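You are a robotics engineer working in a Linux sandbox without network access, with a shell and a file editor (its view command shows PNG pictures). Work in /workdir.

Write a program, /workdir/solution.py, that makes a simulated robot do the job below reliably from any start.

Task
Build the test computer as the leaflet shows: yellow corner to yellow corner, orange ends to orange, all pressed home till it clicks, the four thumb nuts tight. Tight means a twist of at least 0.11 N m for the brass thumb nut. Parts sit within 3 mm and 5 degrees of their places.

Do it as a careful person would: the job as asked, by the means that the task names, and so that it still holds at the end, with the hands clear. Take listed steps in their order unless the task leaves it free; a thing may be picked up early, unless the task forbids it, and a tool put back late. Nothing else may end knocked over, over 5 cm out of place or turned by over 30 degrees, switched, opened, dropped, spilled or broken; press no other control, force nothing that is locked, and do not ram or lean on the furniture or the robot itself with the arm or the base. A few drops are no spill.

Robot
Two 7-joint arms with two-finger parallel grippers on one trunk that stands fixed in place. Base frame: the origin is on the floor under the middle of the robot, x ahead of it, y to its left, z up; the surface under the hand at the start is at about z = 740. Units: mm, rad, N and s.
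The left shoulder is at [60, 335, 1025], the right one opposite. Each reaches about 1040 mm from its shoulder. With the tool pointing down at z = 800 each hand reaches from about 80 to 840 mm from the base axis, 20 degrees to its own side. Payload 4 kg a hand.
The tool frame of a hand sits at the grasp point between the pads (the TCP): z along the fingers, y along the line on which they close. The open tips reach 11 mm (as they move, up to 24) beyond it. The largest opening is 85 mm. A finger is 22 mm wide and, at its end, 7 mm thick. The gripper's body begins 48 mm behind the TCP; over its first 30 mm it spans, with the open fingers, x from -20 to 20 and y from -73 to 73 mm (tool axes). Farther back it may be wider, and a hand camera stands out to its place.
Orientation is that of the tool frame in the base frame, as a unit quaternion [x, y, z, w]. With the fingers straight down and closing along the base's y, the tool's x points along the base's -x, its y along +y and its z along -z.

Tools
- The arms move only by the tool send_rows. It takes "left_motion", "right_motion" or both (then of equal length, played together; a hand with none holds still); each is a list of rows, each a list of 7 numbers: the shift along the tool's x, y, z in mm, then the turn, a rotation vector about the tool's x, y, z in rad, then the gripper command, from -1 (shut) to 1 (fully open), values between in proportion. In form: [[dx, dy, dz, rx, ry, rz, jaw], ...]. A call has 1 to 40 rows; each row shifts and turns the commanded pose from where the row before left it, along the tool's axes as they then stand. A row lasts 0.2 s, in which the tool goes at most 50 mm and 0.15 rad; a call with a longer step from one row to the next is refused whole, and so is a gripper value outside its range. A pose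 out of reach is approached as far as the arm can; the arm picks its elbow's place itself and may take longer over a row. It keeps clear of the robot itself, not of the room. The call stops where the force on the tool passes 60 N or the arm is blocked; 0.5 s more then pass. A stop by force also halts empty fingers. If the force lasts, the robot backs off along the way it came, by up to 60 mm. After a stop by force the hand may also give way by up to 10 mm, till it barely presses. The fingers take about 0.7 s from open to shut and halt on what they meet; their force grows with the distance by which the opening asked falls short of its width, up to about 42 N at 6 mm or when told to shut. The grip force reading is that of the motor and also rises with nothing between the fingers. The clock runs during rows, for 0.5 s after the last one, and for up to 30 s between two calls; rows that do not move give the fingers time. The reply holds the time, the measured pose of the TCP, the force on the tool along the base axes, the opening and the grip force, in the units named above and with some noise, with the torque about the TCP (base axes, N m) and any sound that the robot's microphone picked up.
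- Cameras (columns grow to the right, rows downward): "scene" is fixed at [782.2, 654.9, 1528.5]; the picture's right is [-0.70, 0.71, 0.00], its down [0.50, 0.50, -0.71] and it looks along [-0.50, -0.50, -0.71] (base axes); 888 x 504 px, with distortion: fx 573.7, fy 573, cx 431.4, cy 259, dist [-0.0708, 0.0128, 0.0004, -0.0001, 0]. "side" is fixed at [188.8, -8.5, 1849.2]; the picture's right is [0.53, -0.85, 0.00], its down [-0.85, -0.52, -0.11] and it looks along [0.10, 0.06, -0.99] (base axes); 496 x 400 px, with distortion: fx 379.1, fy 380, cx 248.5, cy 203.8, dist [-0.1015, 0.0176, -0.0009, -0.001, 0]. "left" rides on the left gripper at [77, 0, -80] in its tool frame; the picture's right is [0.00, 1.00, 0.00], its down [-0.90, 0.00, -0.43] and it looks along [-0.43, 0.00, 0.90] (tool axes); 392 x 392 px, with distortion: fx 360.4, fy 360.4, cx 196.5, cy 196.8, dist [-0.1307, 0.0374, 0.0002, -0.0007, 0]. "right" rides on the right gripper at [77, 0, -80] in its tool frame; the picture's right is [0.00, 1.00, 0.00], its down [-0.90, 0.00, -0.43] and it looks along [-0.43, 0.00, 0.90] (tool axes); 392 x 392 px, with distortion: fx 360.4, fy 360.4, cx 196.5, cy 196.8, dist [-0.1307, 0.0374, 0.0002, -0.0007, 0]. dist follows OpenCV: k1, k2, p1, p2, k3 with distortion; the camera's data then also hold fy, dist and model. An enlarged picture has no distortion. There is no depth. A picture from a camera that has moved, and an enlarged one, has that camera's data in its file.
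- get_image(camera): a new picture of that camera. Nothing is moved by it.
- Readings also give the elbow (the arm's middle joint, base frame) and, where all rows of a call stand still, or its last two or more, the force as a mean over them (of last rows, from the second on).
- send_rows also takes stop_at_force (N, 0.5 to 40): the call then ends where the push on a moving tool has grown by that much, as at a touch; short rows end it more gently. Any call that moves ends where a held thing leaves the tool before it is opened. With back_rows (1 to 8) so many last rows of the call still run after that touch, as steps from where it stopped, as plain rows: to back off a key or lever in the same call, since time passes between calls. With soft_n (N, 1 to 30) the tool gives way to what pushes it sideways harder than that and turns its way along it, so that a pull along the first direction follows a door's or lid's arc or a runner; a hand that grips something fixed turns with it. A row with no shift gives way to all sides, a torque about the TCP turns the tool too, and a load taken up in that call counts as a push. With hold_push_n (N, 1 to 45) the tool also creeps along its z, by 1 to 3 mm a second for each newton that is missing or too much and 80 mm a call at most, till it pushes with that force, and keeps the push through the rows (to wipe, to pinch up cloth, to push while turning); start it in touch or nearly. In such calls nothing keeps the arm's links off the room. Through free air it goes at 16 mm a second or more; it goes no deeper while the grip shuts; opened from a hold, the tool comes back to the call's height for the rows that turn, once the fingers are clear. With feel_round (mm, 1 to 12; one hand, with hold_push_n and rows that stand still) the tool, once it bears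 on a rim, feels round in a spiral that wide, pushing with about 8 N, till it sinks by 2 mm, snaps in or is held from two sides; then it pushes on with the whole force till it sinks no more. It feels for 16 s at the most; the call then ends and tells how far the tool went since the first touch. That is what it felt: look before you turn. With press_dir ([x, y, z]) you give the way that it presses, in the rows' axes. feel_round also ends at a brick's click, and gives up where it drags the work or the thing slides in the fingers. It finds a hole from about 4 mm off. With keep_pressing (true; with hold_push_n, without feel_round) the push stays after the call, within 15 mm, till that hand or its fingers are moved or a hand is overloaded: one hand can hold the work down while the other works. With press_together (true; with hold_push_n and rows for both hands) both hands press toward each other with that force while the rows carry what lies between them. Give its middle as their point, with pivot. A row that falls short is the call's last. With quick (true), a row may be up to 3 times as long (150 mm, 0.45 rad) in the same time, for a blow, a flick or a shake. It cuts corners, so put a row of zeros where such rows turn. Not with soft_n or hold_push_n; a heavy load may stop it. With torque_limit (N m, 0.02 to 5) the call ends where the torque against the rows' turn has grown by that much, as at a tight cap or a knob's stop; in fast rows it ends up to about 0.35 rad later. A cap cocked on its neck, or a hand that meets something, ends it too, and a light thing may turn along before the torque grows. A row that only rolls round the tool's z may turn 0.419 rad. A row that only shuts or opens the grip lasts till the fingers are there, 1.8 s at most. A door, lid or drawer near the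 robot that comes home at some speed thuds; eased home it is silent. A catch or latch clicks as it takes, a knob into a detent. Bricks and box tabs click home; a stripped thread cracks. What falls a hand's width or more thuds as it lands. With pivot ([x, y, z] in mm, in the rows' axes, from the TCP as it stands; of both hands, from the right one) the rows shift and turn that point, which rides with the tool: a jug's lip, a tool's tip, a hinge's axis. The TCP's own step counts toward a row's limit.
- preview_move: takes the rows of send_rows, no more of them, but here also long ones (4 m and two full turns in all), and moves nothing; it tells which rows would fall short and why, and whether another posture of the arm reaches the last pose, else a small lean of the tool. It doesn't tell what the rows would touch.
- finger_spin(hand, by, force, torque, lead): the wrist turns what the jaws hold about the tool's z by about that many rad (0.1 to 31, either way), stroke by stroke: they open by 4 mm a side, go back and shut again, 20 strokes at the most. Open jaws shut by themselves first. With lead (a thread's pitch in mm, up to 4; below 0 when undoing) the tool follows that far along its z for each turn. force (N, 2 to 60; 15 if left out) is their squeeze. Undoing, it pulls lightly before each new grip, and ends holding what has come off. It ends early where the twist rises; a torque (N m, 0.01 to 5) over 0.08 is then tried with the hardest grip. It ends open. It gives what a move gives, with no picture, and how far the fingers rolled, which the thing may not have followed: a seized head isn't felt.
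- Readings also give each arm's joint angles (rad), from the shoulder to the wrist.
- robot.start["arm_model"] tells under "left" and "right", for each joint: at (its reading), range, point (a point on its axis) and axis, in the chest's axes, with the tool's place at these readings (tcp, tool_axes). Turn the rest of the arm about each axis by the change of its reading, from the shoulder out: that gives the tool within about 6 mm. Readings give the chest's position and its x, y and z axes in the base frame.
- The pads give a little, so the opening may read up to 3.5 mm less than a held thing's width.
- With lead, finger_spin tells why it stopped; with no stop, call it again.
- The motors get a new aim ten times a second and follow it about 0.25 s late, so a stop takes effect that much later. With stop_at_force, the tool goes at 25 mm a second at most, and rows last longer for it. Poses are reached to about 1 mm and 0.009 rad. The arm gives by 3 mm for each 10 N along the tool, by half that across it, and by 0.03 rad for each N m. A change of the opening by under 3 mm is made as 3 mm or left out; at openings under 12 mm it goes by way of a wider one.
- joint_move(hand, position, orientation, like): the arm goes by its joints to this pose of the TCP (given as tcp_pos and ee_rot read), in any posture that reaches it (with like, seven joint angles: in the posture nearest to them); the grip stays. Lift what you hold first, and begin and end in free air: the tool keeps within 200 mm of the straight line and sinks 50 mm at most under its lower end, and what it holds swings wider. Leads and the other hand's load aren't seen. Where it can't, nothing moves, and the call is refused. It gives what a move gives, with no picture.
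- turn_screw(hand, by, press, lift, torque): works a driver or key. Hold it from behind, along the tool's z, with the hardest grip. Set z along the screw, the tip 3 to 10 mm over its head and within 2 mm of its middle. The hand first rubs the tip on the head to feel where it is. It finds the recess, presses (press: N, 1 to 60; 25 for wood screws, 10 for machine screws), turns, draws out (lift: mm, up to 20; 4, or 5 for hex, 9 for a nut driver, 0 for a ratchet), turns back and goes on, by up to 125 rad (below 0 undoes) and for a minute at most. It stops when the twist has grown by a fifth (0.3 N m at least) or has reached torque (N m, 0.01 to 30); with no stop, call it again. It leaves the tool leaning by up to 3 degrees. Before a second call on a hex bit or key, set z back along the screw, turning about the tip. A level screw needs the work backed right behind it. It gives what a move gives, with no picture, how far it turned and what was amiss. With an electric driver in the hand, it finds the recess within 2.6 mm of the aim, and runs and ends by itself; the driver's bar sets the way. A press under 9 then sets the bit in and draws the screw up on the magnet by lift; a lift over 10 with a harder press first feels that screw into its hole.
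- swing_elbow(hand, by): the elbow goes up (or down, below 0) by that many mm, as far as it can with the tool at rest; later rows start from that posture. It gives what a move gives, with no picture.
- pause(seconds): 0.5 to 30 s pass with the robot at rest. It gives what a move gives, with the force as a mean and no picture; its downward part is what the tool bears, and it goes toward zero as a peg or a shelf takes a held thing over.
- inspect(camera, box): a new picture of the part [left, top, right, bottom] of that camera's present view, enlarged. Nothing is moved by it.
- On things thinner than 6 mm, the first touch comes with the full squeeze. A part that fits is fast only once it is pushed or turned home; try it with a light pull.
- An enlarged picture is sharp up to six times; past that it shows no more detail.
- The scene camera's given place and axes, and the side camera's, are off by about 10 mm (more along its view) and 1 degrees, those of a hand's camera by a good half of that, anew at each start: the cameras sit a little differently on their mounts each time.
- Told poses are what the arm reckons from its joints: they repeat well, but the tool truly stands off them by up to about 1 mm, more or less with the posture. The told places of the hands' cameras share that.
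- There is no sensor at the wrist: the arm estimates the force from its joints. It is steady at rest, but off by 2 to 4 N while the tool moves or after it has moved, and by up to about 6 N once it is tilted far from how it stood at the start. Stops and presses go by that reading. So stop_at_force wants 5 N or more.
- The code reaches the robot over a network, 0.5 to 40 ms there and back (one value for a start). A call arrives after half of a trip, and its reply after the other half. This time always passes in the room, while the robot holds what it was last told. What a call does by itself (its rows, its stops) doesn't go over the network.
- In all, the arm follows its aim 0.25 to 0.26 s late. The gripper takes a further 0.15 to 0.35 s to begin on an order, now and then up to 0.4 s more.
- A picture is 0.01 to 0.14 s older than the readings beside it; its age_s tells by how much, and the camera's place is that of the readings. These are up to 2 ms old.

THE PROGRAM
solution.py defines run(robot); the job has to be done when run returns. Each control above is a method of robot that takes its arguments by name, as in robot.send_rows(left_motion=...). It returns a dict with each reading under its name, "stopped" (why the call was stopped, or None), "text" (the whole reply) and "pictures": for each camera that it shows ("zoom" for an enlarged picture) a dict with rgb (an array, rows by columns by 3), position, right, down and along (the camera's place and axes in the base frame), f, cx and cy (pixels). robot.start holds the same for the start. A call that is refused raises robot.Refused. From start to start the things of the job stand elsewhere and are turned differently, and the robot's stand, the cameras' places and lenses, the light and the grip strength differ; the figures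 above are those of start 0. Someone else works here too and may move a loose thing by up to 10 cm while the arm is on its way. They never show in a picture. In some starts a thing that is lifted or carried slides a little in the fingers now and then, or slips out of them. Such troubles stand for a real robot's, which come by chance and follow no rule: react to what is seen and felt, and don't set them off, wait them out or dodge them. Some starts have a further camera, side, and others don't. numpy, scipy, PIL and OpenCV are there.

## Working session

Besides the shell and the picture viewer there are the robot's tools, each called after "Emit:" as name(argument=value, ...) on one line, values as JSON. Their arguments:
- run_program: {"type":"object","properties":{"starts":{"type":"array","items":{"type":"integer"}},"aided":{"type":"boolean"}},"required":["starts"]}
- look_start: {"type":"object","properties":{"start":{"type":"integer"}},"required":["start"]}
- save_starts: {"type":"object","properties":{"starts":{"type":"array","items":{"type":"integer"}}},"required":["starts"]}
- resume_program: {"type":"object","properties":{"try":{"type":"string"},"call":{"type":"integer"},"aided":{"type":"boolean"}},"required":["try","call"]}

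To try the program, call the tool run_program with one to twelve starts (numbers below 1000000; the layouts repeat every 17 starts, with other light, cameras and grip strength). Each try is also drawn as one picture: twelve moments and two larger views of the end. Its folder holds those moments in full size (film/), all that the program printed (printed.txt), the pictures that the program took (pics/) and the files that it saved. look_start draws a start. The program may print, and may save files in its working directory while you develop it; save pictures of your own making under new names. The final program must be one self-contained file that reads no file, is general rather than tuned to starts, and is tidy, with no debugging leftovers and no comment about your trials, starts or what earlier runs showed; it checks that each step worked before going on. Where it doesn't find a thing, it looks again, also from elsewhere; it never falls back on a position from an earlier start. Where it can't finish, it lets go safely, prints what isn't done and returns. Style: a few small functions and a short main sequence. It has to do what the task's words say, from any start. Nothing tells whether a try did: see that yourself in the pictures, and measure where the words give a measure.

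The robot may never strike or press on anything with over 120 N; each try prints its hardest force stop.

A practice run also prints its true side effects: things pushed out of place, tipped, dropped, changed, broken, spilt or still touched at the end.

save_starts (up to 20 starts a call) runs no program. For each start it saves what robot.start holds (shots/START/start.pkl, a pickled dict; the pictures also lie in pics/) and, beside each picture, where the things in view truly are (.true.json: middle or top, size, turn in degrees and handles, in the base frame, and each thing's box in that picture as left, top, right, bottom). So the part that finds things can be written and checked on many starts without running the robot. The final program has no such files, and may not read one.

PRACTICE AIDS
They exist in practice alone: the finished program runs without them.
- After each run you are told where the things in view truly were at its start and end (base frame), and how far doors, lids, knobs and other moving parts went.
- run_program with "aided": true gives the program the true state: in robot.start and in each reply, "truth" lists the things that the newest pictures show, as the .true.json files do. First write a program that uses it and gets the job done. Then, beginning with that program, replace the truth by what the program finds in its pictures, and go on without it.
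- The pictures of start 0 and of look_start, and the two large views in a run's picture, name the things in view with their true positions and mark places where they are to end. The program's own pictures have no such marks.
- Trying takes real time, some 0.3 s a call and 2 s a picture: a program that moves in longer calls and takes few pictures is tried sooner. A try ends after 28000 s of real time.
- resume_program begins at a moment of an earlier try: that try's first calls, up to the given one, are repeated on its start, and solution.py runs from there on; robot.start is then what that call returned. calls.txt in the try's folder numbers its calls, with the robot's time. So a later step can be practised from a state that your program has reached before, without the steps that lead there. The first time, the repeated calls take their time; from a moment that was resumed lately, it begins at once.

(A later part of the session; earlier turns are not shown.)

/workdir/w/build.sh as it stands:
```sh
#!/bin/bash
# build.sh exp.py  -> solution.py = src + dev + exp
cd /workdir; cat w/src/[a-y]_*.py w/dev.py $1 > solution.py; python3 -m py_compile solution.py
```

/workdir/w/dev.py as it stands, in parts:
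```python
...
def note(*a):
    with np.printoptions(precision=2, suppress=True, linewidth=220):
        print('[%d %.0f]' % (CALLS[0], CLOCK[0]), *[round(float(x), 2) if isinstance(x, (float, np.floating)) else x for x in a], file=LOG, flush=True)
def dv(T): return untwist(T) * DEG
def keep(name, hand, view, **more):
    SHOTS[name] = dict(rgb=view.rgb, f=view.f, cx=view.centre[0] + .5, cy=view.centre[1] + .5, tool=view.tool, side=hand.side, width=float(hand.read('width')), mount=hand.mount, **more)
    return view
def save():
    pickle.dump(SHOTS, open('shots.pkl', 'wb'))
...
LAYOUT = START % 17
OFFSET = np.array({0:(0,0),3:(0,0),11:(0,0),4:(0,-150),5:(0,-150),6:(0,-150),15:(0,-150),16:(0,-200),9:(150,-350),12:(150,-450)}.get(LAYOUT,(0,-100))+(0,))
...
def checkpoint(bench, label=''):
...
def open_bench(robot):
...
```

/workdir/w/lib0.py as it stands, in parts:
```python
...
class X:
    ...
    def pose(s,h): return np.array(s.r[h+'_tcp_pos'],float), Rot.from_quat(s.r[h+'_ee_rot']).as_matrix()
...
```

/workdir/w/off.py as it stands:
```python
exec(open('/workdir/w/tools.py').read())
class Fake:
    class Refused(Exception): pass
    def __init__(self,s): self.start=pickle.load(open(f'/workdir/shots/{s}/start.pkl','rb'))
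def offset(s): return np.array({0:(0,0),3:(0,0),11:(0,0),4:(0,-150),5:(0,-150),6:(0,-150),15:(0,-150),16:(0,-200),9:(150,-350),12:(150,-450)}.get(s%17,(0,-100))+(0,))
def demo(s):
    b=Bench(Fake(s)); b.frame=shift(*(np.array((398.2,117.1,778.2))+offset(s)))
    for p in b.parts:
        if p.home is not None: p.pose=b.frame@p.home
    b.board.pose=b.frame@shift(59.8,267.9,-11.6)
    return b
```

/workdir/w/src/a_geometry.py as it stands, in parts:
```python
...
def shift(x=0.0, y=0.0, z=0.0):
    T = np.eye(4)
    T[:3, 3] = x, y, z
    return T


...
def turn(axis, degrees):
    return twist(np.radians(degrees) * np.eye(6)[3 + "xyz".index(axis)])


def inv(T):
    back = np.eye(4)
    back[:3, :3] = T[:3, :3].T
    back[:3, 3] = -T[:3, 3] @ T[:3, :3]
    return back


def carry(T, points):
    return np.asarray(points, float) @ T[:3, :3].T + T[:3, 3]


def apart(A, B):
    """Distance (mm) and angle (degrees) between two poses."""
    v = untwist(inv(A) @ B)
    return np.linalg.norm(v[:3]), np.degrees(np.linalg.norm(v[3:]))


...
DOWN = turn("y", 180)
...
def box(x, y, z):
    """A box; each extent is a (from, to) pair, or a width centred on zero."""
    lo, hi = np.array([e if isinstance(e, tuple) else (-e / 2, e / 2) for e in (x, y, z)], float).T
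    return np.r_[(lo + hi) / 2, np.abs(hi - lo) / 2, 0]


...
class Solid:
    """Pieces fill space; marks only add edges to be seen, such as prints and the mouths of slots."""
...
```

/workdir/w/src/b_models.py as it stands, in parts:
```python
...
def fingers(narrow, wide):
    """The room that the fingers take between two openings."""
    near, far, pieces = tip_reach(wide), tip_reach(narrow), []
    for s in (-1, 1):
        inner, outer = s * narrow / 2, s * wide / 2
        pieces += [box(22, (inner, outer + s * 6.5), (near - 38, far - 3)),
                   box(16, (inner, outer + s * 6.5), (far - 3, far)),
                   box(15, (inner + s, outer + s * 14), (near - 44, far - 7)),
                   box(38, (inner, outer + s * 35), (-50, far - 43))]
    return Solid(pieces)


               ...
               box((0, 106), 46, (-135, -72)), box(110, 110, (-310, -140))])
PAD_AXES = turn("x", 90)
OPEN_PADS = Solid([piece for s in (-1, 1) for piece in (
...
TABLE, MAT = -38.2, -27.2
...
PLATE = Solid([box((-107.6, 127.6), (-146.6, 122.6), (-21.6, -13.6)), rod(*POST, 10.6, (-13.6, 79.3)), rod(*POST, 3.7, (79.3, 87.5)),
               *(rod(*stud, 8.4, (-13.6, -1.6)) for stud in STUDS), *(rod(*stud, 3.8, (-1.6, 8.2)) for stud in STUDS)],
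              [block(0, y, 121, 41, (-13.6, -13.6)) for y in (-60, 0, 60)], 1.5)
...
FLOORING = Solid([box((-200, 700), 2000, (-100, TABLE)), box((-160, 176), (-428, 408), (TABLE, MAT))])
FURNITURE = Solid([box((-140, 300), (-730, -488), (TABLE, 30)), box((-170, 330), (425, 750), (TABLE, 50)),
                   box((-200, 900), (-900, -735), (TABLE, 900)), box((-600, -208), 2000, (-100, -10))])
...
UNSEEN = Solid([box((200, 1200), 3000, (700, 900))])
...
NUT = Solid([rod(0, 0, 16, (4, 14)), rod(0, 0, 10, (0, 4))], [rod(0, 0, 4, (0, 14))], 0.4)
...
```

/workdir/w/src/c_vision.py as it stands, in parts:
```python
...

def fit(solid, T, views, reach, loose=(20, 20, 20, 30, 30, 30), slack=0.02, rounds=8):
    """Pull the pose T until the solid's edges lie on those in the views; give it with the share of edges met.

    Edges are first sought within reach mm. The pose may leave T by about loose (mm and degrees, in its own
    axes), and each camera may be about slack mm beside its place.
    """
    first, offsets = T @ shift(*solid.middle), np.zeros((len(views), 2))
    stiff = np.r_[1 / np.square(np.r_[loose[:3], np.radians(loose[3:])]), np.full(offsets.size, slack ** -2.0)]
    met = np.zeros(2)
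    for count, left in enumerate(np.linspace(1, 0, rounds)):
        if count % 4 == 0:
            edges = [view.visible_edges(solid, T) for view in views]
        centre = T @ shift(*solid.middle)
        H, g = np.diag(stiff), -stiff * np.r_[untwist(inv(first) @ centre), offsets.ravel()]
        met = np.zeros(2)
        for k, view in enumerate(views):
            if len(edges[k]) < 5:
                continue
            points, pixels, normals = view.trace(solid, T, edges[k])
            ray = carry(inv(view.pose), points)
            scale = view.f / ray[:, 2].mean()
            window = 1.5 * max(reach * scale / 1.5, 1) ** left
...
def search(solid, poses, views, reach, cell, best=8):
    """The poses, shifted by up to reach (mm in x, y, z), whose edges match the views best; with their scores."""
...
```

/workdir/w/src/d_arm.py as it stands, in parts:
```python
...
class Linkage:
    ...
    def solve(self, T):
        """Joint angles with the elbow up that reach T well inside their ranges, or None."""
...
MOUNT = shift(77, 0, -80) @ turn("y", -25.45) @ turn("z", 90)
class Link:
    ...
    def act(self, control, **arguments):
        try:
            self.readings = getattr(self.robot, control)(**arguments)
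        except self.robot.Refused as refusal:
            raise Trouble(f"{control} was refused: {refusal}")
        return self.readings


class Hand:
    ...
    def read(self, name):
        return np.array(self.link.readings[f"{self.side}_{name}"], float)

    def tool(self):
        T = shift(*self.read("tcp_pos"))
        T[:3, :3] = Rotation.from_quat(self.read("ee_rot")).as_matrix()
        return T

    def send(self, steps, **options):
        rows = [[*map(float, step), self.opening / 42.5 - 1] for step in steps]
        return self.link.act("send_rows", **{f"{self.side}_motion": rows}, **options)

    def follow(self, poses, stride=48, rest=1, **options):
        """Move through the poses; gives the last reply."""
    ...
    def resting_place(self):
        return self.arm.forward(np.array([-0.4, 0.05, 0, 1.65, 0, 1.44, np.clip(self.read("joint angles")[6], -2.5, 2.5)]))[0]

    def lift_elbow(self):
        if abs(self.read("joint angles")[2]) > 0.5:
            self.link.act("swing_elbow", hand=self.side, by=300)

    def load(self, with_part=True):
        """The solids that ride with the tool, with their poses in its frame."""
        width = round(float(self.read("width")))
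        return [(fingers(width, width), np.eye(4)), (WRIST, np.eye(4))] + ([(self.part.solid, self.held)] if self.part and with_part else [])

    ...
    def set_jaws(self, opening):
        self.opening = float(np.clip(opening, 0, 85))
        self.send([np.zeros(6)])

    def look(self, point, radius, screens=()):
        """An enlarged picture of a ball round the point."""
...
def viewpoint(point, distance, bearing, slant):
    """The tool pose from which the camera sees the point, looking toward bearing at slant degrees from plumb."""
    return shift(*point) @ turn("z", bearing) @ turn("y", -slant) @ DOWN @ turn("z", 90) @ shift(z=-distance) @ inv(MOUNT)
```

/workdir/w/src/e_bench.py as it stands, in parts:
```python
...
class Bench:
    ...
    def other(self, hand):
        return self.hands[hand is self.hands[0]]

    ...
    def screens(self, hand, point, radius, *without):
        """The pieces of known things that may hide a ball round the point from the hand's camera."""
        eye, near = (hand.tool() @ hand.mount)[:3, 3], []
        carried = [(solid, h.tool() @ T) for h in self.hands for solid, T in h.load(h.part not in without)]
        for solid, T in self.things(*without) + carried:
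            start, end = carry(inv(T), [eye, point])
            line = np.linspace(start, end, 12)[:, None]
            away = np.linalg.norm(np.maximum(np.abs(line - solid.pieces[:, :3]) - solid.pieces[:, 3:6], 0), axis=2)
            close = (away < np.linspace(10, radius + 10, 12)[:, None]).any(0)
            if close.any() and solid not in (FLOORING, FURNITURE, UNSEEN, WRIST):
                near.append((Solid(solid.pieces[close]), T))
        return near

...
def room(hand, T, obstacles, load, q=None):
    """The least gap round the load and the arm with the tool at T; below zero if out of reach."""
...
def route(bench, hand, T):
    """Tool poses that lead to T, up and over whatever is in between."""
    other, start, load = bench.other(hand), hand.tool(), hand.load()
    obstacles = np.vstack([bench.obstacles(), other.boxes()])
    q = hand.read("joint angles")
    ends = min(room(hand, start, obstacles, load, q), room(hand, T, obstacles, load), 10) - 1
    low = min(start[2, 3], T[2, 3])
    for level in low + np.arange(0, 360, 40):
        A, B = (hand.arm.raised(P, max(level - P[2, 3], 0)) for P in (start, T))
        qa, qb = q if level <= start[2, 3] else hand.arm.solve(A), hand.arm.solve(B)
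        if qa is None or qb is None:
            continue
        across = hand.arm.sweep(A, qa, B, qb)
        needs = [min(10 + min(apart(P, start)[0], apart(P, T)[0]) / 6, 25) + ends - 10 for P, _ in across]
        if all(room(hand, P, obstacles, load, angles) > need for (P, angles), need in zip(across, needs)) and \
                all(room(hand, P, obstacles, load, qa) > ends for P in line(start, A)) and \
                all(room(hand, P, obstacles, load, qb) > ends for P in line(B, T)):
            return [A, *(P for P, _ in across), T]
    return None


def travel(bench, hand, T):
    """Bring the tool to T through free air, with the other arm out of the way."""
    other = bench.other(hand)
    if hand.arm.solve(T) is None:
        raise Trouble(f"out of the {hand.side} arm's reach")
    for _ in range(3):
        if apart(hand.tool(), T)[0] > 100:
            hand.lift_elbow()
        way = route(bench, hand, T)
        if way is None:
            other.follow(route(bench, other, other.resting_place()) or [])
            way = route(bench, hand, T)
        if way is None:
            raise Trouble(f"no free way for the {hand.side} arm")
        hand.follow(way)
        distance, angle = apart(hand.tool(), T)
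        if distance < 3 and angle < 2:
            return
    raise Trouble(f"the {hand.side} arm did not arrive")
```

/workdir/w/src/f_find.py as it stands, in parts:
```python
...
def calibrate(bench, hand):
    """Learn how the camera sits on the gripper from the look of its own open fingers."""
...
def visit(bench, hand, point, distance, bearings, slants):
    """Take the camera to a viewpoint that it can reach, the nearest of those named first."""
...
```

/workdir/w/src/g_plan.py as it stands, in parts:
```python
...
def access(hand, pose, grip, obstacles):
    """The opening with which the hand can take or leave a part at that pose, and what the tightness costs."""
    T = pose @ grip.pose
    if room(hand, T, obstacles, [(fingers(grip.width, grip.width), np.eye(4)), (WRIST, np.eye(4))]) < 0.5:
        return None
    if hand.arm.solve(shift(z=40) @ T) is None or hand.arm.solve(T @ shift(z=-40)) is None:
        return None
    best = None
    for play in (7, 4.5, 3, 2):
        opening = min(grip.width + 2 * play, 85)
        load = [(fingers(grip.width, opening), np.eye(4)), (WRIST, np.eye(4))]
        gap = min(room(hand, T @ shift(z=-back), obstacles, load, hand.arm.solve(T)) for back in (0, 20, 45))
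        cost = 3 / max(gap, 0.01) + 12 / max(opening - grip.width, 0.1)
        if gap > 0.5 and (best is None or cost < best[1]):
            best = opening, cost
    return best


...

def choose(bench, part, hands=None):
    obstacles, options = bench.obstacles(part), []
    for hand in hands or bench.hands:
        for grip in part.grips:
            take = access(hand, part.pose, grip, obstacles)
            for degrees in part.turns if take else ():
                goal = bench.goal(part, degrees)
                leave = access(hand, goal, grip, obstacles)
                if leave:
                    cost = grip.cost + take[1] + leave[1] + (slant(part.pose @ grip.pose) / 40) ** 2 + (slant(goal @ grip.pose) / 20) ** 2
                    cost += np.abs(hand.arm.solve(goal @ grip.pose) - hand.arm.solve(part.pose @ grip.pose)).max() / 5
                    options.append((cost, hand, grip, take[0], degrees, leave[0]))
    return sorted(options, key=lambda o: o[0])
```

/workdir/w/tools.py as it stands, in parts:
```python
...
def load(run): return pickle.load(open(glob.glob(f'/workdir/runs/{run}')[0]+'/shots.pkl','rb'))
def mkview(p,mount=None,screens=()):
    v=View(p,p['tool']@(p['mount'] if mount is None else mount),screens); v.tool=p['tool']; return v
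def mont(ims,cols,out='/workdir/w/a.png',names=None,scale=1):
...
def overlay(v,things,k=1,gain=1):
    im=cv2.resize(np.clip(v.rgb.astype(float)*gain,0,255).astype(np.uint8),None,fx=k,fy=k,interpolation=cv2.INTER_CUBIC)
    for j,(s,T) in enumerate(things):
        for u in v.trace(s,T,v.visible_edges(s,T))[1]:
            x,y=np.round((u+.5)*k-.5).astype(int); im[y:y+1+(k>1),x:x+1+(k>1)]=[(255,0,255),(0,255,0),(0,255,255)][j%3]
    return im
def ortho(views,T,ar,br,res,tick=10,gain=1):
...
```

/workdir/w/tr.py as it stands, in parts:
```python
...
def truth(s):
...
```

```bash
cd /workdir; cat > w/e4.py <<'EOF'
def run(robot):
    bench, resumed = open_bench(robot)
    L, R = bench.hands
    try:
        for h in bench.hands:
            sc = calibrate(bench, h); note('calib', h.side, sc, dv(inv(MOUNT) @ h.mount))
        bench.frame = shift(*(np.array((398.2, 117.1, 778.2)) + OFFSET))
        for p in bench.parts:
            if p.home is not None: p.pose = bench.frame @ p.home
        bench.board.pose = bench.frame @ shift(59.8, 267.9, -11.6)
        checkpoint(bench, 'calibrated')
        # right gripper seen from its -x side and from its y side by the left camera
        T = shift(480, -60, 1040) @ turn('z', 90) @ DOWN
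        travel(bench, R, T)
        for name, bearing, yaw in (('face', -90, 90), ('side', -90, 0)):
            if yaw != 90: travel(bench, R, shift(480, -60, 1040) @ turn('z', yaw) @ DOWN)
            P = np.array((480, -60, 1100))
            for slant in (88, 80, 70, 60):
                V = viewpoint(P, 330, bearing, slant)
                if L.arm.solve(V) is not None: break
            note(name, slant)
            travel(bench, L, V)
            for w in (85, 40, 6) if name == 'face' else (6,):
                R.set_jaws(w); R.send([np.zeros(6)] * 2)
                keep(f'{name}_{w}', L, L.look(P, 110), other=R.tool(), ow=float(R.read('width')))
                keep(f'{name}z_{w}', L, L.look(P - (0, 0, 50), 55), other=R.tool(), ow=float(R.read('width')))
    except Exception:
        note(traceback.format_exc())
    save()
EOF
w/build.sh w/e4.py
```

```text
(no output)
```

Emit:
run_program(starts=[13])

```text
start 13: the program ran to its end; ended at 41 s after 30 calls; force stops 0; side effects: none; picture: runs/011_start13/film.png
truly, at the start (base frame, mm): green mainboard middle [458.0, 285.0, 782.0], turned -90.0 degrees; processor middle [340.0, -190.0, 767.0], turned -90.0 degrees; brass thumb nut middle [256.0, 276.0, 758.0], turned 178.0 degrees; brass thumb nut middle [297.0, 281.0, 758.0], turned -134.0 degrees; brass thumb nut middle [240.0, 366.0, 758.0], turned 1.0 degrees; brass thumb nut middle [268.0, 132.0, 758.0], turned 78.0 degrees; socket frame middle [336.0, -272.0, 764.0], turned -90.0 degrees; chipset heat sink middle [336.0, -355.0, 765.0], turned -90.0 degrees; wireless module middle [226.0, -408.0, 752.0], turned -122.0 degrees; security module middle [270.0, -245.0, 769.0], turned -90.0 degrees; beeper module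 middle [257.0, -422.0, 745.0], turned -91.0 degrees; boot stick middle [270.0, -355.0, 778.0], turned -90.0 degrees; white memory module middle [443.0, -336.0, 769.0], turned -90.0 degrees; white memory module middle [443.0, -384.0, 769.0], turned -90.0 degrees; tower cooler middle [453.0, -195.0, 808.0], turned -90.0 degrees; cooler fan middle [453.0, -278.0, 792.0], turned -90.0 degrees
truly, at the end (base frame, mm): green mainboard middle [458.0, 285.0, 782.0], turned -90.0 degrees; processor middle [340.0, -190.0, 767.0], turned -90.0 degrees; brass thumb nut middle [256.0, 276.0, 758.0], turned 178.0 degrees; brass thumb nut middle [297.0, 281.0, 758.0], turned -134.0 degrees; brass thumb nut middle [240.0, 366.0, 758.0], turned 1.0 degrees; brass thumb nut middle [268.0, 132.0, 758.0], turned 78.0 degrees; socket frame middle [336.0, -272.0, 764.0], turned -90.0 degrees; chipset heat sink middle [336.0, -355.0, 765.0], turned -90.0 degrees; wireless module middle [226.0, -408.0, 752.0], turned -122.0 degrees; security module middle [270.0, -245.0, 769.0], turned -90.0 degrees; beeper module middle [257.0, -422.0, 745.0], turned -91.0 degrees; boot stick middle [270.0, -355.0, 778.0], turned -90.0 degrees; white memory module middle [443.0, -336.0, 769.0], turned -90.0 degrees; white memory module middle [443.0, -384.0, 769.0], turned -90.0 degrees; tower cooler middle [453.0, -195.0, 808.0], turned -90.0 degrees; cooler fan middle [453.0, -278.0, 792.0], turned -90.0 degrees
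```

```bash
cd /workdir; cat runs/011*/log.txt; cut -c1-260 runs/011*/raw.txt; python3 - <<'EOF'
exec(open('/workdir/w/tools.py').read())
S=load('011_start13'); ims=[]
for k in ('face_85','face_40','face_6','side_6'):
    p=S[k]; v=mkview(p); vz=mkview(S[k.replace('_','z_')])
    T=p['other']@(np.array([[0,0,1,0],[1,0,0,0],[0,1,0,0],[0,0,0,1.]]) if 'face' in k else turn('x',90))
    ims.append(ortho([v],T,(-85,85) if 'face' in k else (-70,110),(-160,30),.4,20,1.6))
mont(ims,4)
EOF
```

```text
[3 1] calib left 0.51 [ 0.87  4.19  2.63  0.11  0.01 -0.07]
[6 3] calib right 0.52 [-7.07 -0.48 -2.64  0.5   0.2  -0.04]
[7 4] CHECKPOINT calibrated call 7
[9 10] face 88
[25 38] side 88
[1 1.3] send_rows l 1  [454.9, 69.1, 1051.3] F [0.0, -0.1, -0.1] M [-0.1, 0.07, 0.02] w 85.3 0.0 q [0.368, 0.422, -0.337, 1.328, 0.14, 1.412, 2.442] left joints allow a turn about the tool's z of: [0.698, -6.283]
[4 2.6] send_rows r 1  [497.5, -381.8, 1048.1] F [0.2, 0.2, -0.1] M [-0.04, 0.04, -0.02] w 85.3 0.2 q [0.504, 0.408, 0.937, 1.485, -0.33, 1.412, -2.697] right joints allow a turn about the tool's z of: [1.047, -6.283]
[7 4.2] pause r 0 {'seconds': 0.5} [497.5, -381.8, 1048.1] F [0.2, 0.2, -0.1] M [-0.06, 0.02, 0.0] w 85.3 0.1 q [0.504, 0.408, 0.937, 1.485, -0.33, 1.412, -2.697]
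[8 6.5] swing_elbow r 0 {'hand': 'right', 'by': 300} [497.5, -381.9, 1048.2] F [-0.5, 0.4, -0.1] M [-0.14, -0.19, -0.04] w 85.3 0.1 q [-0.021, 0.319, 0.141, 1.466, -0.045, 1.358, -2.978] right hand out of reach, approached as far as the arm can: row 1
[9 9.7] send_rows r 13  [479.9, -59.0, 1039.8] F [0.4, -1.3, 0.7] M [0.19, -0.14, 0.06] w 85.3 0.1 q [0.386, 0.489, -0.314, 1.262, 0.15, 1.412, -2.262] right joints allow a turn about the tool's z of: [0.873, -5.934]
[10 12.9] send_rows r 13  [368.0, -459.6, 1095.8] F [1.3, 1.4, 0.9] M [-0.2, 0.08, 0.04] w 85.3 0.0 q [-0.257, 0.051, 0.154, 1.648, -0.007, 1.445, -2.251] right joints allow a turn about the tool's z of: [0.698, -5.236]
[11 20.7] send_rows l 36  [480.1, 163.2, 1143.2] F [0.0, 0.2, 0.4] M [0.15, 0.32, 0.31] w 85.3 0.0 q [0.019, 0.367, 0.38, 1.66, -1.117, 1.691, -1.007] left joints allow a turn about the tool's z of: [4.189, -2.094]
[12 21.4] send_rows r 1  [368.5, -459.3, 1095.6] F [0.1, 1.4, 0.8] M [-0.2, -0.13, 0.09] w 85.3 0.0 q [-0.257, 0.051, 0.152, 1.648, -0.005, 1.445, -2.251] right joints allow a turn about the tool's z of: [0.698, -5.236]
[13 22.3] send_rows r 2  [368.5, -459.3, 1095.6] F [0.1, 1.5, 0.9] M [-0.16, -0.13, 0.09] w 85.3 0.1 q [-0.257, 0.051, 0.152, 1.648, -0.005, 1.445, -2.251] right joints allow a turn about the tool's z of: [0.698, -5.236]
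[16 24.0] send_rows r 1  [368.5, -459.3, 1095.6] F [0.1, 1.3, 0.8] M [-0.17, -0.14, 0.1] w 40.5 0.0 q [-0.257, 0.051, 0.152, 1.648, -0.005, 1.445, -2.251] right joints allow a turn about the tool's z of: [0.698, -5.236]
[17 25.0] send_rows r 2  [368.4, -459.3, 1095.6] F [0.1, 1.3, 0.9] M [-0.19, -0.15, 0.11] w 40.5 0.0 q [-0.257, 0.051, 0.152, 1.648, -0.005, 1.445, -2.251] right joints allow a turn about the tool's z of: [0.698, -5.236]
[20 26.3] send_rows r 1  [368.4, -459.3, 1095.6] F [0.1, 1.3, 0.9] M [-0.18, -0.15, 0.08] w 5.2 0.0 q [-0.257, 0.051, 0.152, 1.648, -0.005, 1.445, -2.251] right joints allow a turn about the tool's z of: [0.698, -5.236]
[21 27.2] send_rows r 2  [368.5, -459.3, 1095.6] F [0.1, 1.4, 0.9] M [-0.18, -0.14, 0.09] w 5.2 0.1 q [-0.257, 0.051, 0.152, 1.648, -0.005, 1.445, -2.251] right joints allow a turn about the tool's z of: [0.698, -5.236]
[24 35.9] send_rows r 40  [492.0, -117.0, 1163.3] F [0.5, -0.7, 0.1] M [0.05, 0.06, 0.12] w 5.2 0.0 q [0.077, 0.525, -0.819, 0.918, 0.391, 1.826, 1.751] right joints allow a turn about the tool's z of: [5.236, -1.571]
[25 38.3] send_rows r 9  [480.2, -60.6, 1039.8] F [-0.4, 0.0, 0.9] M [-0.07, -0.06, 0.06] w 5.2 0.1 q [0.07, 0.632, -0.956, 1.248, 0.506, 1.503, 2.182] right joints allow a turn about the tool's z of: [5.76, -1.222]
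[26 39.2] send_rows l 2  [480.2, 163.1, 1142.9] F [0.6, 0.4, 0.9] M [0.29, 0.51, 0.17] w 85.3 0.0 q [0.019, 0.368, 0.38, 1.658, -1.117, 1.691, -1.005] left joints allow a turn about the tool's z of: [4.189, -2.094]
[27 39.9] send_rows r 1  [480.3, -60.7, 1040.1] F [-0.5, 0.0, 0.9] M [-0.07, -0.09, 0.06] w 5.2 0.0 q [0.07, 0.632, -0.956, 1.248, 0.506, 1.503, 2.182] right joints allow a turn about the tool's z of: [5.76, -1.222]
[28 40.8] send_rows r 2  [480.3, -60.7, 1040.1] F [-0.3, 0.0, 0.9] M [-0.06, -0.06, 0.07] w 5.2 0.1 q [0.07, 0.632, -0.956, 1.248, 0.506, 1.503, 2.182] right joints allow a turn about the tool's z of: [5.76, -1.222]
```

View /workdir/w/a.png

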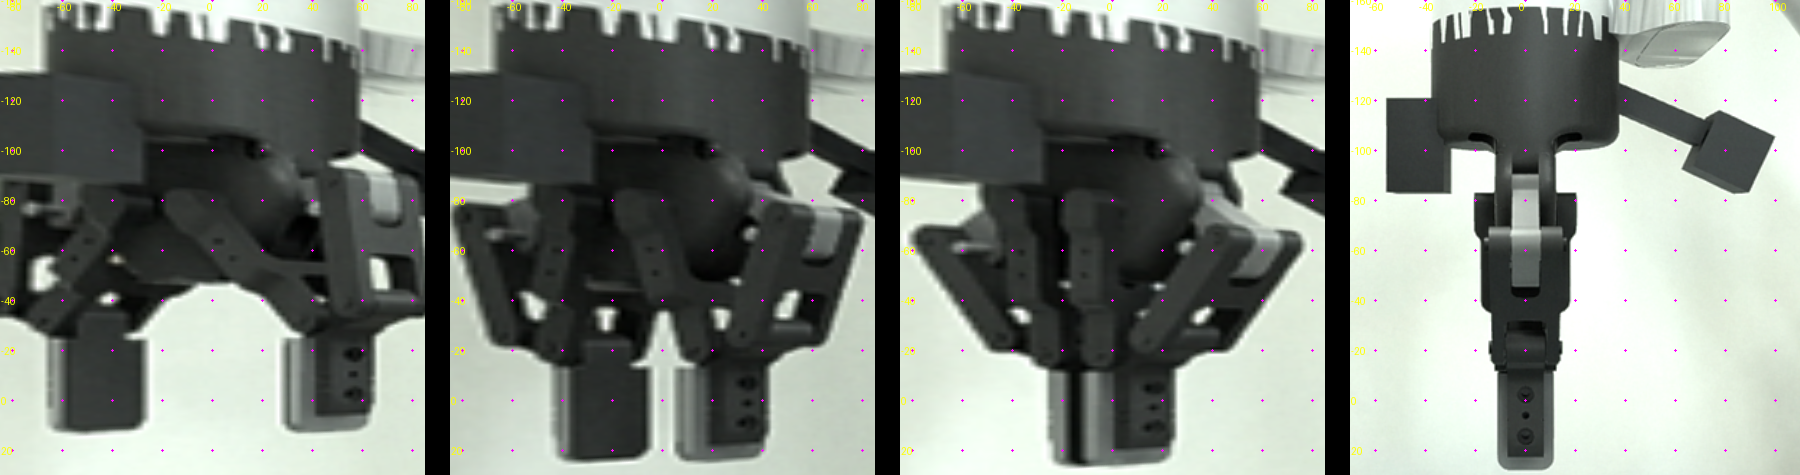

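```bash
cd /workdir; python3 - <<'EOF'
p='/workdir/w/src/b_models.py'; s=open(p).read()
a=s.index('        pieces += [box(22, (inner'); b=s.index('PAD_AXES')
s=s[:a]+'''        pieces += [box(22, (inner, outer + s * 7), (near - 38, far - 3)), box(16, (inner, outer + s * 6.5), (far - 3, far)),
                   box(30, (inner, outer + s * 33), (-50, far - 38)), box(38, (inner, s * (wide / 4 + 53)), (-70, far - 58))]
    return Solid(pieces)


WRIST = Solid([box(40, 138, (-100, -58)), box(40, 60, (-70, -46)), box(78, 80, (-150, -95)), box((-58, 0), 50, (-122, -82)),
               box((0, 102), 34, (-130, -81)), box(96, 110, (-310, -140)), box((0, 85), 92, (-170, -132))])
'''+s[b:]
open(p,'w').write(s)

p='/workdir/w/src/c_vision.py'; s=open(p).read()
s=s.replace('''def fit(solid, T, views, reach, loose=(20, 20, 20, 30, 30, 30), slack=0.02, rounds=8):''','''def fit(solid, T, views, reach, loose=(20, 20, 20, 30, 30, 30), slack=0.02, rounds=8, axes=np.eye(4)):''')
s=s.replace('''The pose may leave T by about loose (mm and degrees, in its own
    axes), and''','''The pose may leave T by about loose (mm and degrees, along the
    given axes), and''')
s=s.replace('''    stiff = np.r_[1 / np.square(np.r_[loose[:3], np.radians(loose[3:])]), np.full(offsets.size, slack ** -2.0)]
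''','''    root = np.kron(np.eye(2), axes[:3, :3].T @ T[:3, :3]) / np.r_[loose[:3], np.radians(loose[3:])][:, None]
    stiff = np.eye(6 + offsets.size) / slack ** 2
    stiff[:6, :6] = root.T @ root
''')
s=s.replace("H, g = np.diag(stiff), -stiff * np.r_","H, g = stiff, -stiff @ np.r_")
open(p,'w').write(s)

p='/workdir/w/src/e_bench.py'; s=open(p).read()
s=s.replace('''        if apart(hand.tool(), T)[0] > 100:
            hand.lift_elbow()
''','')
s=s.replace('''            other.follow(route(bench, other, other.resting_place()) or [])''','''            other.cross(route(bench, other, other.resting_place()) or [])''')
s=s.replace("        hand.follow(way)\n","        hand.cross(way)\n")
open(p,'w').write(s)
p='/workdir/w/src/d_arm.py'; s=open(p).read()
a=s.index('    def lift_elbow'); b=s.index('    def load(')
s=s[:a]+'''    def cross(self, poses):
        """Follow a long way in stages, raising the elbow wherever it has sunk."""
        for stage in np.array_split(poses, len(poses) // 22 + 1) if poses else ():
            if len(poses) > 6 and abs(self.read("joint angles")[2]) > 0.5:
                self.link.act("swing_elbow", hand=self.side, by=300)
            if self.follow(stage)["stopped"]:
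                return

'''+s[b:]
open(p,'w').write(s)

p='/workdir/w/src/g_plan.py'; s=open(p).read()
a=s.index('def choose')
s=s[:a]+'''def choose(bench, part, hands=None):
    obstacles, known, best = bench.obstacles(part), {}, (np.inf,)

    def reach(hand, pose, grip):
        key = hand.side, grip.width, *np.round(pose @ grip.pose, 2).ravel()
        if key not in known:
            known[key] = access(hand, pose, grip, obstacles)
        return known[key]

    options = [(grip.cost + (slant(part.pose @ grip.pose) / 40) ** 2 + (slant(goal @ grip.pose) / 20) ** 2, grip, degrees, goal)
               for grip in part.grips for degrees in part.turns for goal in [bench.goal(part, degrees)]]
    for cost, grip, degrees, goal in sorted(options, key=lambda o: o[0]):
        if cost + 2 > best[0] or cost > 30:
            break
        for hand in hands or bench.hands:
            take = reach(hand, part.pose, grip)
            leave = take and reach(hand, goal, grip)
            if leave:
                q = [hand.read("joint angles"), hand.arm.solve(part.pose @ grip.pose), hand.arm.solve(goal @ grip.pose)]
                total = cost + take[1] + leave[1] + np.abs(np.diff(q, axis=0)).max(1).sum() / 6
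                if total < best[0]:
                    best = total, hand, grip, take[0], degrees, leave[0]
    return best
'''
s=s.replace('''    T = pose @ grip.pose
    if room(hand, T, obstacles, [(fingers(grip.width, grip.width), np.eye(4)), (WRIST, np.eye(4))]) < 0.5:
        return None
    if hand.arm''','''    T = pose @ grip.pose
    if room(hand, T, obstacles, [(fingers(grip.width, grip.width), np.eye(4)), (WRIST, np.eye(4))]) < 0.5:
        return None
    q = hand.arm.solve(T)
    if hand.arm''').replace("obstacles, load, hand.arm.solve(T))","obstacles, load, q)")
open(p,'w').write(s)
EOF
cat > w/t9.py <<'EOF'
exec(open('/workdir/w/off.py').read())
for s in map(int,sys.argv[1:]):
  b=demo(s)
  for p in b.parts:
    if p.name=='thumb nut': p.pose=b.frame@shift(-130,115,MAT)
    if p.name=='wireless module': p.pose=b.frame@shift(-128.2,-207.1,-23.2)
    if p.name=='beeper module': p.pose=b.frame@shift(-128.2,-317.1,-23.2)
    t=time.time(); o=choose(b,p)
    if len(o)>1:
        c,h,g,a,d,l=o; print('%-18s'%p.name,round(time.time()-t,2),round(c,2),h.side,g.width,g.pose[:3,3],round(slant(g.pose)),a,d,l)
    else: print(p.name,'NONE')
    p.pose=b.goal(p); p.seated=True
EOF
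python3 w/t9.py 13 0 12
```

```text
mainboard          0.08 2.49 right 23.4 [-10.   -92.6   30.17] 0 37.4 0 37.4
thumb nut          1.32 4.13 right 16 [-0.    0.   29.44] 0 30 0 30
thumb nut          2.33 3.4 right 16 [-0.    0.   29.44] 0 30 60 30
thumb nut          1.34 3.26 right 16 [-0.    0.   29.44] 0 30 330 30
processor          0.13 4.59 left 32 [-0.    0.   25.34] 0 46 0 46
socket frame       0.15 4.96 left 57 [ -0.   -18.    21.23] 0 71 0 71
chipset heat sink  0.48 5.72 right 36 [ 4.69  0.   29.52] 15 50 0 45.0
wireless module    0.46 2.75 left 9 [-0.    0.   41.48] 0 23 0 23
security module    0.52 3.17 left 6 [-0.    0.   37.43] 0 20 0 20
beeper module      1.2 2.89 left 12 [-0.    0.   39.49] 0 26 0 26
boot stick         0.23 3.35 left 8 [-0.    3.74 49.97] 15 22 0 22
memory module NONE
memory module      0.07 5.26 right 6 [-0.    0.   42.43] 0 20 0 12
tower cooler       0.08 2.22 left 40 [ -0.     0.   100.66] 0 54 0 54
cooler fan         0.39 6.58 right 80 [-0.    0.   69.06] 0 85 0 85
video card         0.27 6.45 right 17 [ 7.6  -5.   64.42] 0 31 0 21
thumb nut          1.67 3.18 right 16 [-0.    0.   29.44] 0 30 0 30
mainboard          0.04 2.59 left 23.4 [-10.   -92.6   30.17] 0 37.4 0 37.4
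thumb nut          1.23 4.1 right 16 [-0.    0.   29.44] 0 30 330 30
thumb nut          1.62 3.39 right 16 [-0.    0.   29.44] 0 30 270 30
thumb nut          1.25 3.3 right 16 [-0.    0.   29.44] 0 30 330 30
processor          0.12 4.62 left 32 [-0.    0.   25.34] 0 46 0 46
socket frame       0.25 4.81 right 57 [ -0.   -18.    21.23] 0 71 0 71
chipset heat sink  0.44 4.14 left 36 [-0.    0.   30.14] 0 50 0 45.0
wireless module    0.61 2.77 right 9 [-0.    0.   41.48] 0 23 0 23
security module    0.64 3.18 right 6 [-0.    0.   37.43] 0 20 0 20
beeper module      1.3 2.93 left 12 [-0.    0.   39.49] 0 26 0 26
boot stick         0.12 2.47 left 17 [-0.    0.   50.42] 0 31 0 31
memory module NONE
memory module      0.13 5.2 right 6 [-0.    0.   42.43] 0 20 0 12
tower cooler       0.11 2.14 right 40 [ -0.     0.   100.66] 0 54 0 54
cooler fan         0.49 6.6 right 80 [-0.    0.   69.06] 0 85 0 85
video card         0.3 6.48 right 17 [ 7.6  -5.   64.42] 0 31 0 21
thumb nut          1.39 3.12 right 16 [-0.    0.   29.44] 0 30 0 30
mainboard          0.02 2.45 right 23.4 [-10.   -92.6   30.17] 0 37.4 0 37.4
thumb nut          1.01 4.23 right 16 [-0.    0.   29.44] 0 30 0 30
thumb nut          1.61 3.46 right 16 [-0.    0.   29.44] 0 30 60 30
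thumb nut          1.49 3.35 right 16 [-0.    0.   29.44] 0 30 330 30
processor          0.05 5.21 right 32 [-0.    0.   25.34] 0 46 0 46
socket frame       0.13 4.79 right 57 [ -0.   -18.    21.23] 0 71 0 71
chipset heat sink  0.3 4.28 right 36 [-0.    0.   30.14] 0 50 180 45.0
wireless module    0.1 2.64 right 9 [-0.    0.   41.48] 0 23 0 23
security module    0.33 3.08 right 6 [-0.    0.   37.43] 0 20 0 20
beeper module      0.87 2.8 right 12 [-0.    0.   39.49] 0 26 0 26
boot stick         0.09 2.48 right 8 [-0.    0.   50.47] 0 22 0 22
memory module NONE
memory module      0.11 5.25 right 6 [-0.    0.   42.43] 0 20 0 12
tower cooler       0.03 2.52 right 40 [ -0.     0.   100.66] 0 54 0 54
cooler fan         0.26 6.6 right 80 [-0.    0.   69.06] 0 85 0 85
video card         0.11 6.54 right 17 [ 7.6  -5.   64.42] 0 31 0 21
thumb nut          1.28 3.31 right 16 [-0.    0.   29.44] 0 30 0 30
```

```bash
cd /workdir; python3 - <<'EOF'
p='/workdir/w/src/b_models.py'; s=open(p).read()
s=s.replace('''                   box(30, (inner, outer + s * 33), (-50, far - 38)), box(38, (inner, s * (wide / 4 + 53)), (-70, far - 58))]
''','''                   *(box(width, (inner, s * (wide / 2 + 32 + max(37 - wide / 2, 0) * share)), (-70, far - back))
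                     for width, back, share in ((30, 38, 0.15), (38, 54, 0.45), (38, 68, 0.75)))]
''')
open(p,'w').write(s)
EOF
python3 w/t9.py 13 | grep -i mem
cat > w/e5.py <<'EOF'
def setup(bench):
    from tr import truth
    for h in bench.hands:
        sc = calibrate(bench, h); note('calib', h.side, sc, dv(inv(MOUNT) @ h.mount))
    bench.frame = shift(*(np.array((398.2, 117.1, 778.2)) + OFFSET))
    for p in bench.parts:
        if p.home is not None: p.pose = bench.frame @ p.home
    bench.board.pose = bench.frame @ shift(59.8, 267.9, -11.6)
    for p, t in zip([p for p in bench.parts if p.solid is NUT], [t for t in truth(LAYOUT) if 'nut' in t['name']][::-1]):
        p.pose = shift(*t['centre'][:2], 751)

def refit(name, bench, hand, solid, T, point, radius, without, reach, loose, axes=np.eye(4)):
    v = bench.look(hand, point, radius, *without)
    found = search(solid, [T], [v], (reach, reach, 0), max(reach / 8, 0.4), 1)[0][0] if reach > 2 else T
    P, sc = fit(solid, found, [v], 1.5, loose, rounds=12, axes=axes)
    note(name, 'moved', P[:3, 3] - T[:3, 3], dv(inv(T) @ P)[3:], 'score', sc, 'at', P[:3, 3])
    keep(name, hand, v, T=P)
    return P

def d_take(bench, part, hand, grip, opening, tag):
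    travel(bench, hand, part.pose @ grip.pose @ shift(z=-50))
    hand.set_jaws(opening)
    point = carry(part.pose, part.solid.middle) if part.solid.radius < 70 else carry(part.pose @ grip.pose, (0, 0, 20))
    part.pose = refit(tag + '_hover', bench, hand, part.solid, part.pose, point, min(part.solid.radius + 6, 100), [part], 5, (5, 5, 0.3, 1, 1, 5))
    T = part.pose @ grip.pose
    hand.follow([T @ shift(z=-22)], rest=0)
    r = hand.follow([T], stop_at_force=8)
    note('at grip', dv(inv(T) @ hand.tool()), r['stopped'])
    hand.set_jaws(0)
    note('gripped', hand.read('width'), hand.read('grip_force'), hand.read('ft_force'))
    hand.part, hand.grip, hand.held = part, grip, inv(hand.tool()) @ part.pose
    part.pose = None
    hand.follow([shift(z=4) @ hand.tool(), shift(z=50) @ hand.tool()], stride=12, rest=3)
    note('lifted', hand.read('width'), hand.read('ft_force'), hand.read('torque'))
    d_check(bench, hand, tag + '_lifted')

def d_check(bench, hand, tag):
    part = hand.part
    T = hand.tool() @ hand.held
    point = carry(T, part.solid.middle) if part.solid.radius < 70 else carry(hand.tool(), (0, 0, 20))
    v = bench.look(hand, point, min(part.solid.radius + 6, 100), part)
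    P, sc = fit(part.solid, v.tool @ hand.held, [v], 3, (3, 0.5, 3, 2, 4, 1), rounds=12, axes=v.tool)
    note(tag, 'in hand', dv(inv(v.tool) @ P @ hand.grip.pose), sc)
    keep(tag, hand, v, T=P)
    hand.held = inv(v.tool) @ P

def run(robot):
    bench, resumed = open_bench(robot)
    L, R = bench.hands
    try:
        if not resumed:
            setup(bench)
            P = carry(bench.frame, (10, -10, -10))
            visit(bench, L, P, 300, range(0, 360, 45), (20, 30))
            bench.frame = refit('plate', bench, L, PLATE, bench.frame, P, 170, [], 4, (5, 5, 2, .5, .5, 2))
            checkpoint(bench, 'plate')
        part = bench.board
        cost, hand, grip, a, deg, b = choose(bench, part, [L])
        d_take(bench, part, hand, grip, a, 'board')
        checkpoint(bench, 'board lifted')
        goal = bench.goal(part)
        travel(bench, hand, shift(z=22) @ goal @ inv(hand.held))
        hand.send([np.zeros(6)] * 2)
        d_check(bench, hand, 'board_over')
        checkpoint(bench, 'board over')
        P = carry(bench.frame, (0, 40, 10))
        visit(bench, R, P, 380, (0, 30, 60, 330, 300), (55, 45))
        keep('side', R, bench.look(R, P, 150))
    except Exception:
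        note(traceback.format_exc())
    save()
EOF
python3 - <<'EOF'
p='/workdir/w/src/e_bench.py'; s=open(p).read()
s=s.replace("if close.any() and solid not in (FLOORING, FURNITURE, UNSEEN, WRIST):","if close.any() and solid not in (FLOORING, FURNITURE, UNSEEN, WRIST, *without):")
open(p,'w').write(s)
p='/workdir/w/e5.py'; s=open(p).read()
s=s.replace("P, 170, [], 4","P, 170, [PLATE], 4")
open(p,'w').write(s)
EOF
w/build.sh w/e5.py
```

```text
memory module NONE
memory module      0.07 5.26 right 6 [-0.    0.   42.43] 0 20 0 12
```

Emit:
run_program(starts=[13])

```text
start 13: the program ran to its end; ended at 36 s after 27 calls; force stops 0; side effects: rig main is still touched; picture: runs/012_start13/film.png
truly, at the start (base frame, mm): green mainboard middle [458.0, 285.0, 782.0], turned -90.0 degrees; processor middle [340.0, -190.0, 767.0], turned -90.0 degrees; brass thumb nut middle [256.0, 276.0, 758.0], turned 178.0 degrees; brass thumb nut middle [297.0, 281.0, 758.0], turned -134.0 degrees; brass thumb nut middle [240.0, 366.0, 758.0], turned 1.0 degrees; brass thumb nut middle [268.0, 132.0, 758.0], turned 78.0 degrees; socket frame middle [336.0, -272.0, 764.0], turned -90.0 degrees; chipset heat sink middle [336.0, -355.0, 765.0], turned -90.0 degrees; wireless module middle [226.0, -408.0, 752.0], turned -122.0 degrees; security module middle [270.0, -245.0, 769.0], turned -90.0 degrees; beeper module middle [257.0, -422.0, 745.0], turned -91.0 degrees; boot stick middle [270.0, -355.0, 778.0], turned -90.0 degrees; white memory module middle [443.0, -336.0, 769.0], turned -90.0 degrees; white memory module middle [443.0, -384.0, 769.0], turned -90.0 degrees; tower cooler middle [453.0, -195.0, 808.0], turned -90.0 degrees; cooler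 fan middle [453.0, -278.0, 792.0], turned -90.0 degrees
truly, at the end (base frame, mm): green mainboard middle [285.0, 503.0, 1067.0], turned -24.0 degrees; processor middle [340.0, -190.0, 767.0], turned -90.0 degrees; brass thumb nut middle [256.0, 276.0, 758.0], turned 178.0 degrees; brass thumb nut middle [297.0, 281.0, 758.0], turned -134.0 degrees; brass thumb nut middle [240.0, 366.0, 758.0], turned 1.0 degrees; brass thumb nut middle [268.0, 132.0, 758.0], turned 78.0 degrees; socket frame middle [336.0, -272.0, 764.0], turned -90.0 degrees; chipset heat sink middle [336.0, -355.0, 765.0], turned -90.0 degrees; wireless module middle [226.0, -408.0, 752.0], turned -122.0 degrees; security module middle [270.0, -245.0, 769.0], turned -90.0 degrees; beeper module middle [257.0, -422.0, 745.0], turned -91.0 degrees; boot stick middle [270.0, -355.0, 778.0], turned -90.0 degrees; white memory module middle [443.0, -336.0, 769.0], turned -90.0 degrees; white memory module middle [443.0, -384.0, 769.0], turned -90.0 degrees; tower cooler middle [453.0, -195.0, 808.0], turned -90.0 degrees; cooler fan middle [453.0, -278.0, 792.0], turned -90.0 degrees
```

```bash
cd /workdir; cat > w/lg.sh <<'EOF'
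#!/bin/bash
# lg.sh [n]: log of newest run(s)
n=$(ls /workdir/runs | tail -1 | cut -c1-3)
for d in /workdir/runs/${n}_*; do echo "== $d"; cat $d/log.txt; done
EOF
chmod +x w/lg.sh; w/lg.sh; cut -c1-200 runs/012*/raw.txt | tail -22
```

```text
== /workdir/runs/012_start13
[3 1] calib left 0.51 [ 0.87  4.19  2.63  0.11  0.01 -0.07]
[6 3] calib right 0.52 [-7.07 -0.48 -2.64  0.5   0.2  -0.04]
[8 5] plate moved [0.21 0.41 0.04] [ 0.07 -0.01  0.02] score 0.81 at [398.41  17.51 778.24]
[9 6] CHECKPOINT plate call 9
[13 15] board_hover moved [-0.12  0.22 -0.01] [-0.33  0.04  0.09] score 0.57 at [457.88 285.22 766.59]
[15 17] at grip [  0.85   0.25 -12.71  -0.13   0.04   0.09] stopped in row 1 (left hand): the force on the tool changed by as much as was asked; the commanded pose now lies on the row's line, as far along as the tool got
[16 18] gripped 24.8 35.9 [ 0.7 -1.2  3.8]
[17 20] lifted 24.8 [-0.6  0.4 -5.7] [-0.3  -0.25 -0.02]
[18 20] board_lifted in hand [-0.98 -0.01 14.53  0.3  -0.21 -0.06] 0.57
[19 22] CHECKPOINT board lifted call 19
[22 26] board_over in hand [-1.15  0.07 14.59  0.38 -0.01  0.03] 0.59
[23 27] CHECKPOINT board over call 23
[1 1.3] send_rows l 1  [454.9, 69.1, 1051.3] F [0.0, -0.1, -0.1] M [-0.1, 0.07, 0.02] w 85.3 0.0 q [0.368, 0.422, -0.337, 1.328, 0.14, 1.412, 2.442] left joints allow a turn about the tool's z of: [0.
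[4 2.6] send_rows r 1  [497.5, -381.8, 1048.1] F [0.3, 0.2, -0.1] M [-0.05, 0.05, -0.02] w 85.3 0.2 q [0.504, 0.408, 0.937, 1.485, -0.33, 1.412, -2.697] right joints allow a turn about the tool's z of
[7 4.8] send_rows l 5  [374.0, 6.8, 963.3] F [-0.2, 0.3, 0.7] M [0.13, 0.04, 0.37] w 85.3 0.1 q [0.504, 0.492, -0.382, 1.532, 0.113, 1.215, 2.251] left joints allow a turn about the tool's z of: [1.74
[9 5.9] pause r 0 {'seconds': 0.5} [497.4, -381.9, 1048.1] F [-0.4, 0.5, -0.2] M [-0.01, -0.08, 0.05] w 85.3 0.0 q [0.504, 0.408, 0.937, 1.485, -0.33, 1.412, -2.697]
[10 9.4] send_rows l 14  [423.3, 96.9, 1007.4] F [-1.4, -0.5, -0.2] M [0.03, -0.28, 0.19] w 85.3 0.0 q [0.536, 0.356, -0.009, 1.548, -0.035, 1.278, 1.033] left joints allow a turn about the tool's z o
[11 13.3] send_rows l 17  [448.1, 192.4, 846.2] F [0.2, 0.3, 0.8] M [0.02, 0.09, 0.28] w 85.3 0.0 q [0.545, 0.511, 0.284, 1.927, -0.202, 0.724, -0.145] left joints allow a turn about the tool's z of: 
[12 15.0] send_rows l 1  [448.0, 192.2, 846.4] F [-0.1, 0.4, 1.0] M [0.02, 0.05, 0.27] w 37.7 0.0 q [0.545, 0.511, 0.283, 1.929, -0.202, 0.724, -0.145] left joints allow a turn about the tool's z of: 
[14 15.9] send_rows l 1  [448.6, 193.8, 819.5] F [-1.2, -0.4, -0.1] M [0.08, -0.15, 0.33] w 37.7 0.1 q [0.511, 0.565, 0.255, 1.948, -0.232, 0.656, -0.11] left joints allow a turn about the tool's z of
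[15 17.3] send_rows l 2 {'stop_at_force': 8} [448.9, 192.6, 810.0] F [-0.6, -0.3, 1.6] M [0.07, -0.04, 0.34] w 37.7 0.0 q [0.504, 0.586, 0.244, 1.955, -0.241, 0.628, -0.105] left joints allow a turn a
[16 18.4] send_rows l 1  [449.2, 192.0, 811.2] F [0.7, -1.2, 3.8] M [0.12, 0.45, 0.25] w 24.8 35.9 q [0.506, 0.583, 0.244, 1.953, -0.241, 0.63, -0.105] left joints allow a turn about the tool's z of: 
[17 20.5] send_rows l 8  [448.2, 192.6, 859.8] F [-0.6, 0.4, -5.7] M [-0.3, -0.25, -0.02] w 24.8 35.5 q [0.525, 0.485, 0.272, 1.913, -0.201, 0.766, -0.138] left joints allow a turn about the tool's z 
[19 21.6] pause r 0 {'seconds': 0.5} [497.5, -381.8, 1048.1] F [-1.1, -1.2, 0.4] M [0.11, -0.3, 0.2] w 85.3 0.1 q [0.504, 0.408, 0.937, 1.485, -0.33, 1.412, -2.697]
[20 25.0] send_rows l 14  [389.9, -75.6, 843.3] F [0.6, 0.7, -4.2] M [-0.36, 0.25, 0.29] w 24.8 35.7 q [1.004, 0.709, 0.199, 1.527, -0.162, 0.92, -0.754] left joints allow a turn about the tool's z of
[21 25.9] send_rows l 2  [390.1, -75.3, 843.4] F [0.4, 1.0, -4.2] M [-0.38, 0.23, 0.29] w 24.8 35.8 q [1.004, 0.709, 0.199, 1.527, -0.162, 0.92, -0.754] left joints allow a turn about the tool's z of:
[23 27.0] pause r 0 {'seconds': 0.5} [497.5, -381.8, 1048.1] F [-0.5, -1.5, -0.1] M [0.14, -0.15, 0.13] w 85.3 0.1 q [0.504, 0.408, 0.937, 1.485, -0.33, 1.412, -2.697]
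[24 31.0] send_rows l 17  [365.7, 458.4, 1096.0] F [0.3, -0.5, -4.4] M [0.2, 0.0, 0.13] w 24.8 36.2 q [0.234, 0.033, 0.66, 1.672, -0.016, 1.44, -0.733] left joints allow a turn about the tool's z of: 
[25 33.3] swing_elbow r 0 {'hand': 'right', 'by': 300} [497.5, -381.9, 1048.2] F [0.3, 0.3, 0.1] M [-0.16, 0.04, 0.1] w 85.3 0.1 q [-0.04, 0.319, 0.113, 1.466, -0.037, 1.358, -2.986] right hand out of
[26 36.2] send_rows r 12  [295.3, -120.2, 973.9] F [1.1, -0.4, -0.9] M [0.19, 0.03, 0.2] w 85.3 0.0 q [0.134, -0.162, -0.26, 2.403, -0.674, 0.572, -1.981] right joints allow a turn about the tool's z 
```

```bash
cd /workdir; cat > w/sh.py <<'EOF'
exec(open('/workdir/w/tools.py').read())
# sh.py regex cols [gain] [run]: montage of the kept pictures with overlays
run=sys.argv[4] if len(sys.argv)>4 else sorted(os.listdir('/workdir/runs'))[-1]
S=load(run);ks=[k for k in S if re.search(sys.argv[1],k)];gain=float(sys.argv[3]) if len(sys.argv)>3 else 1.2
ims=[]
for k in ks:
    p=S[k];v=mkview(p)
    ims.append(overlay(v,[(globals()[p['solid']],p['T'])] if 'solid' in p and not os.environ.get('PLAIN') else [],1,gain))
mont(ims,int(sys.argv[2]),names=ks,scale=float(os.environ.get('SC',1)));print(ks)
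EOF
python3 w/sh.py . 3
```

```text
['plate', 'board_hover', 'board_lifted', 'board_over', 'side']
```

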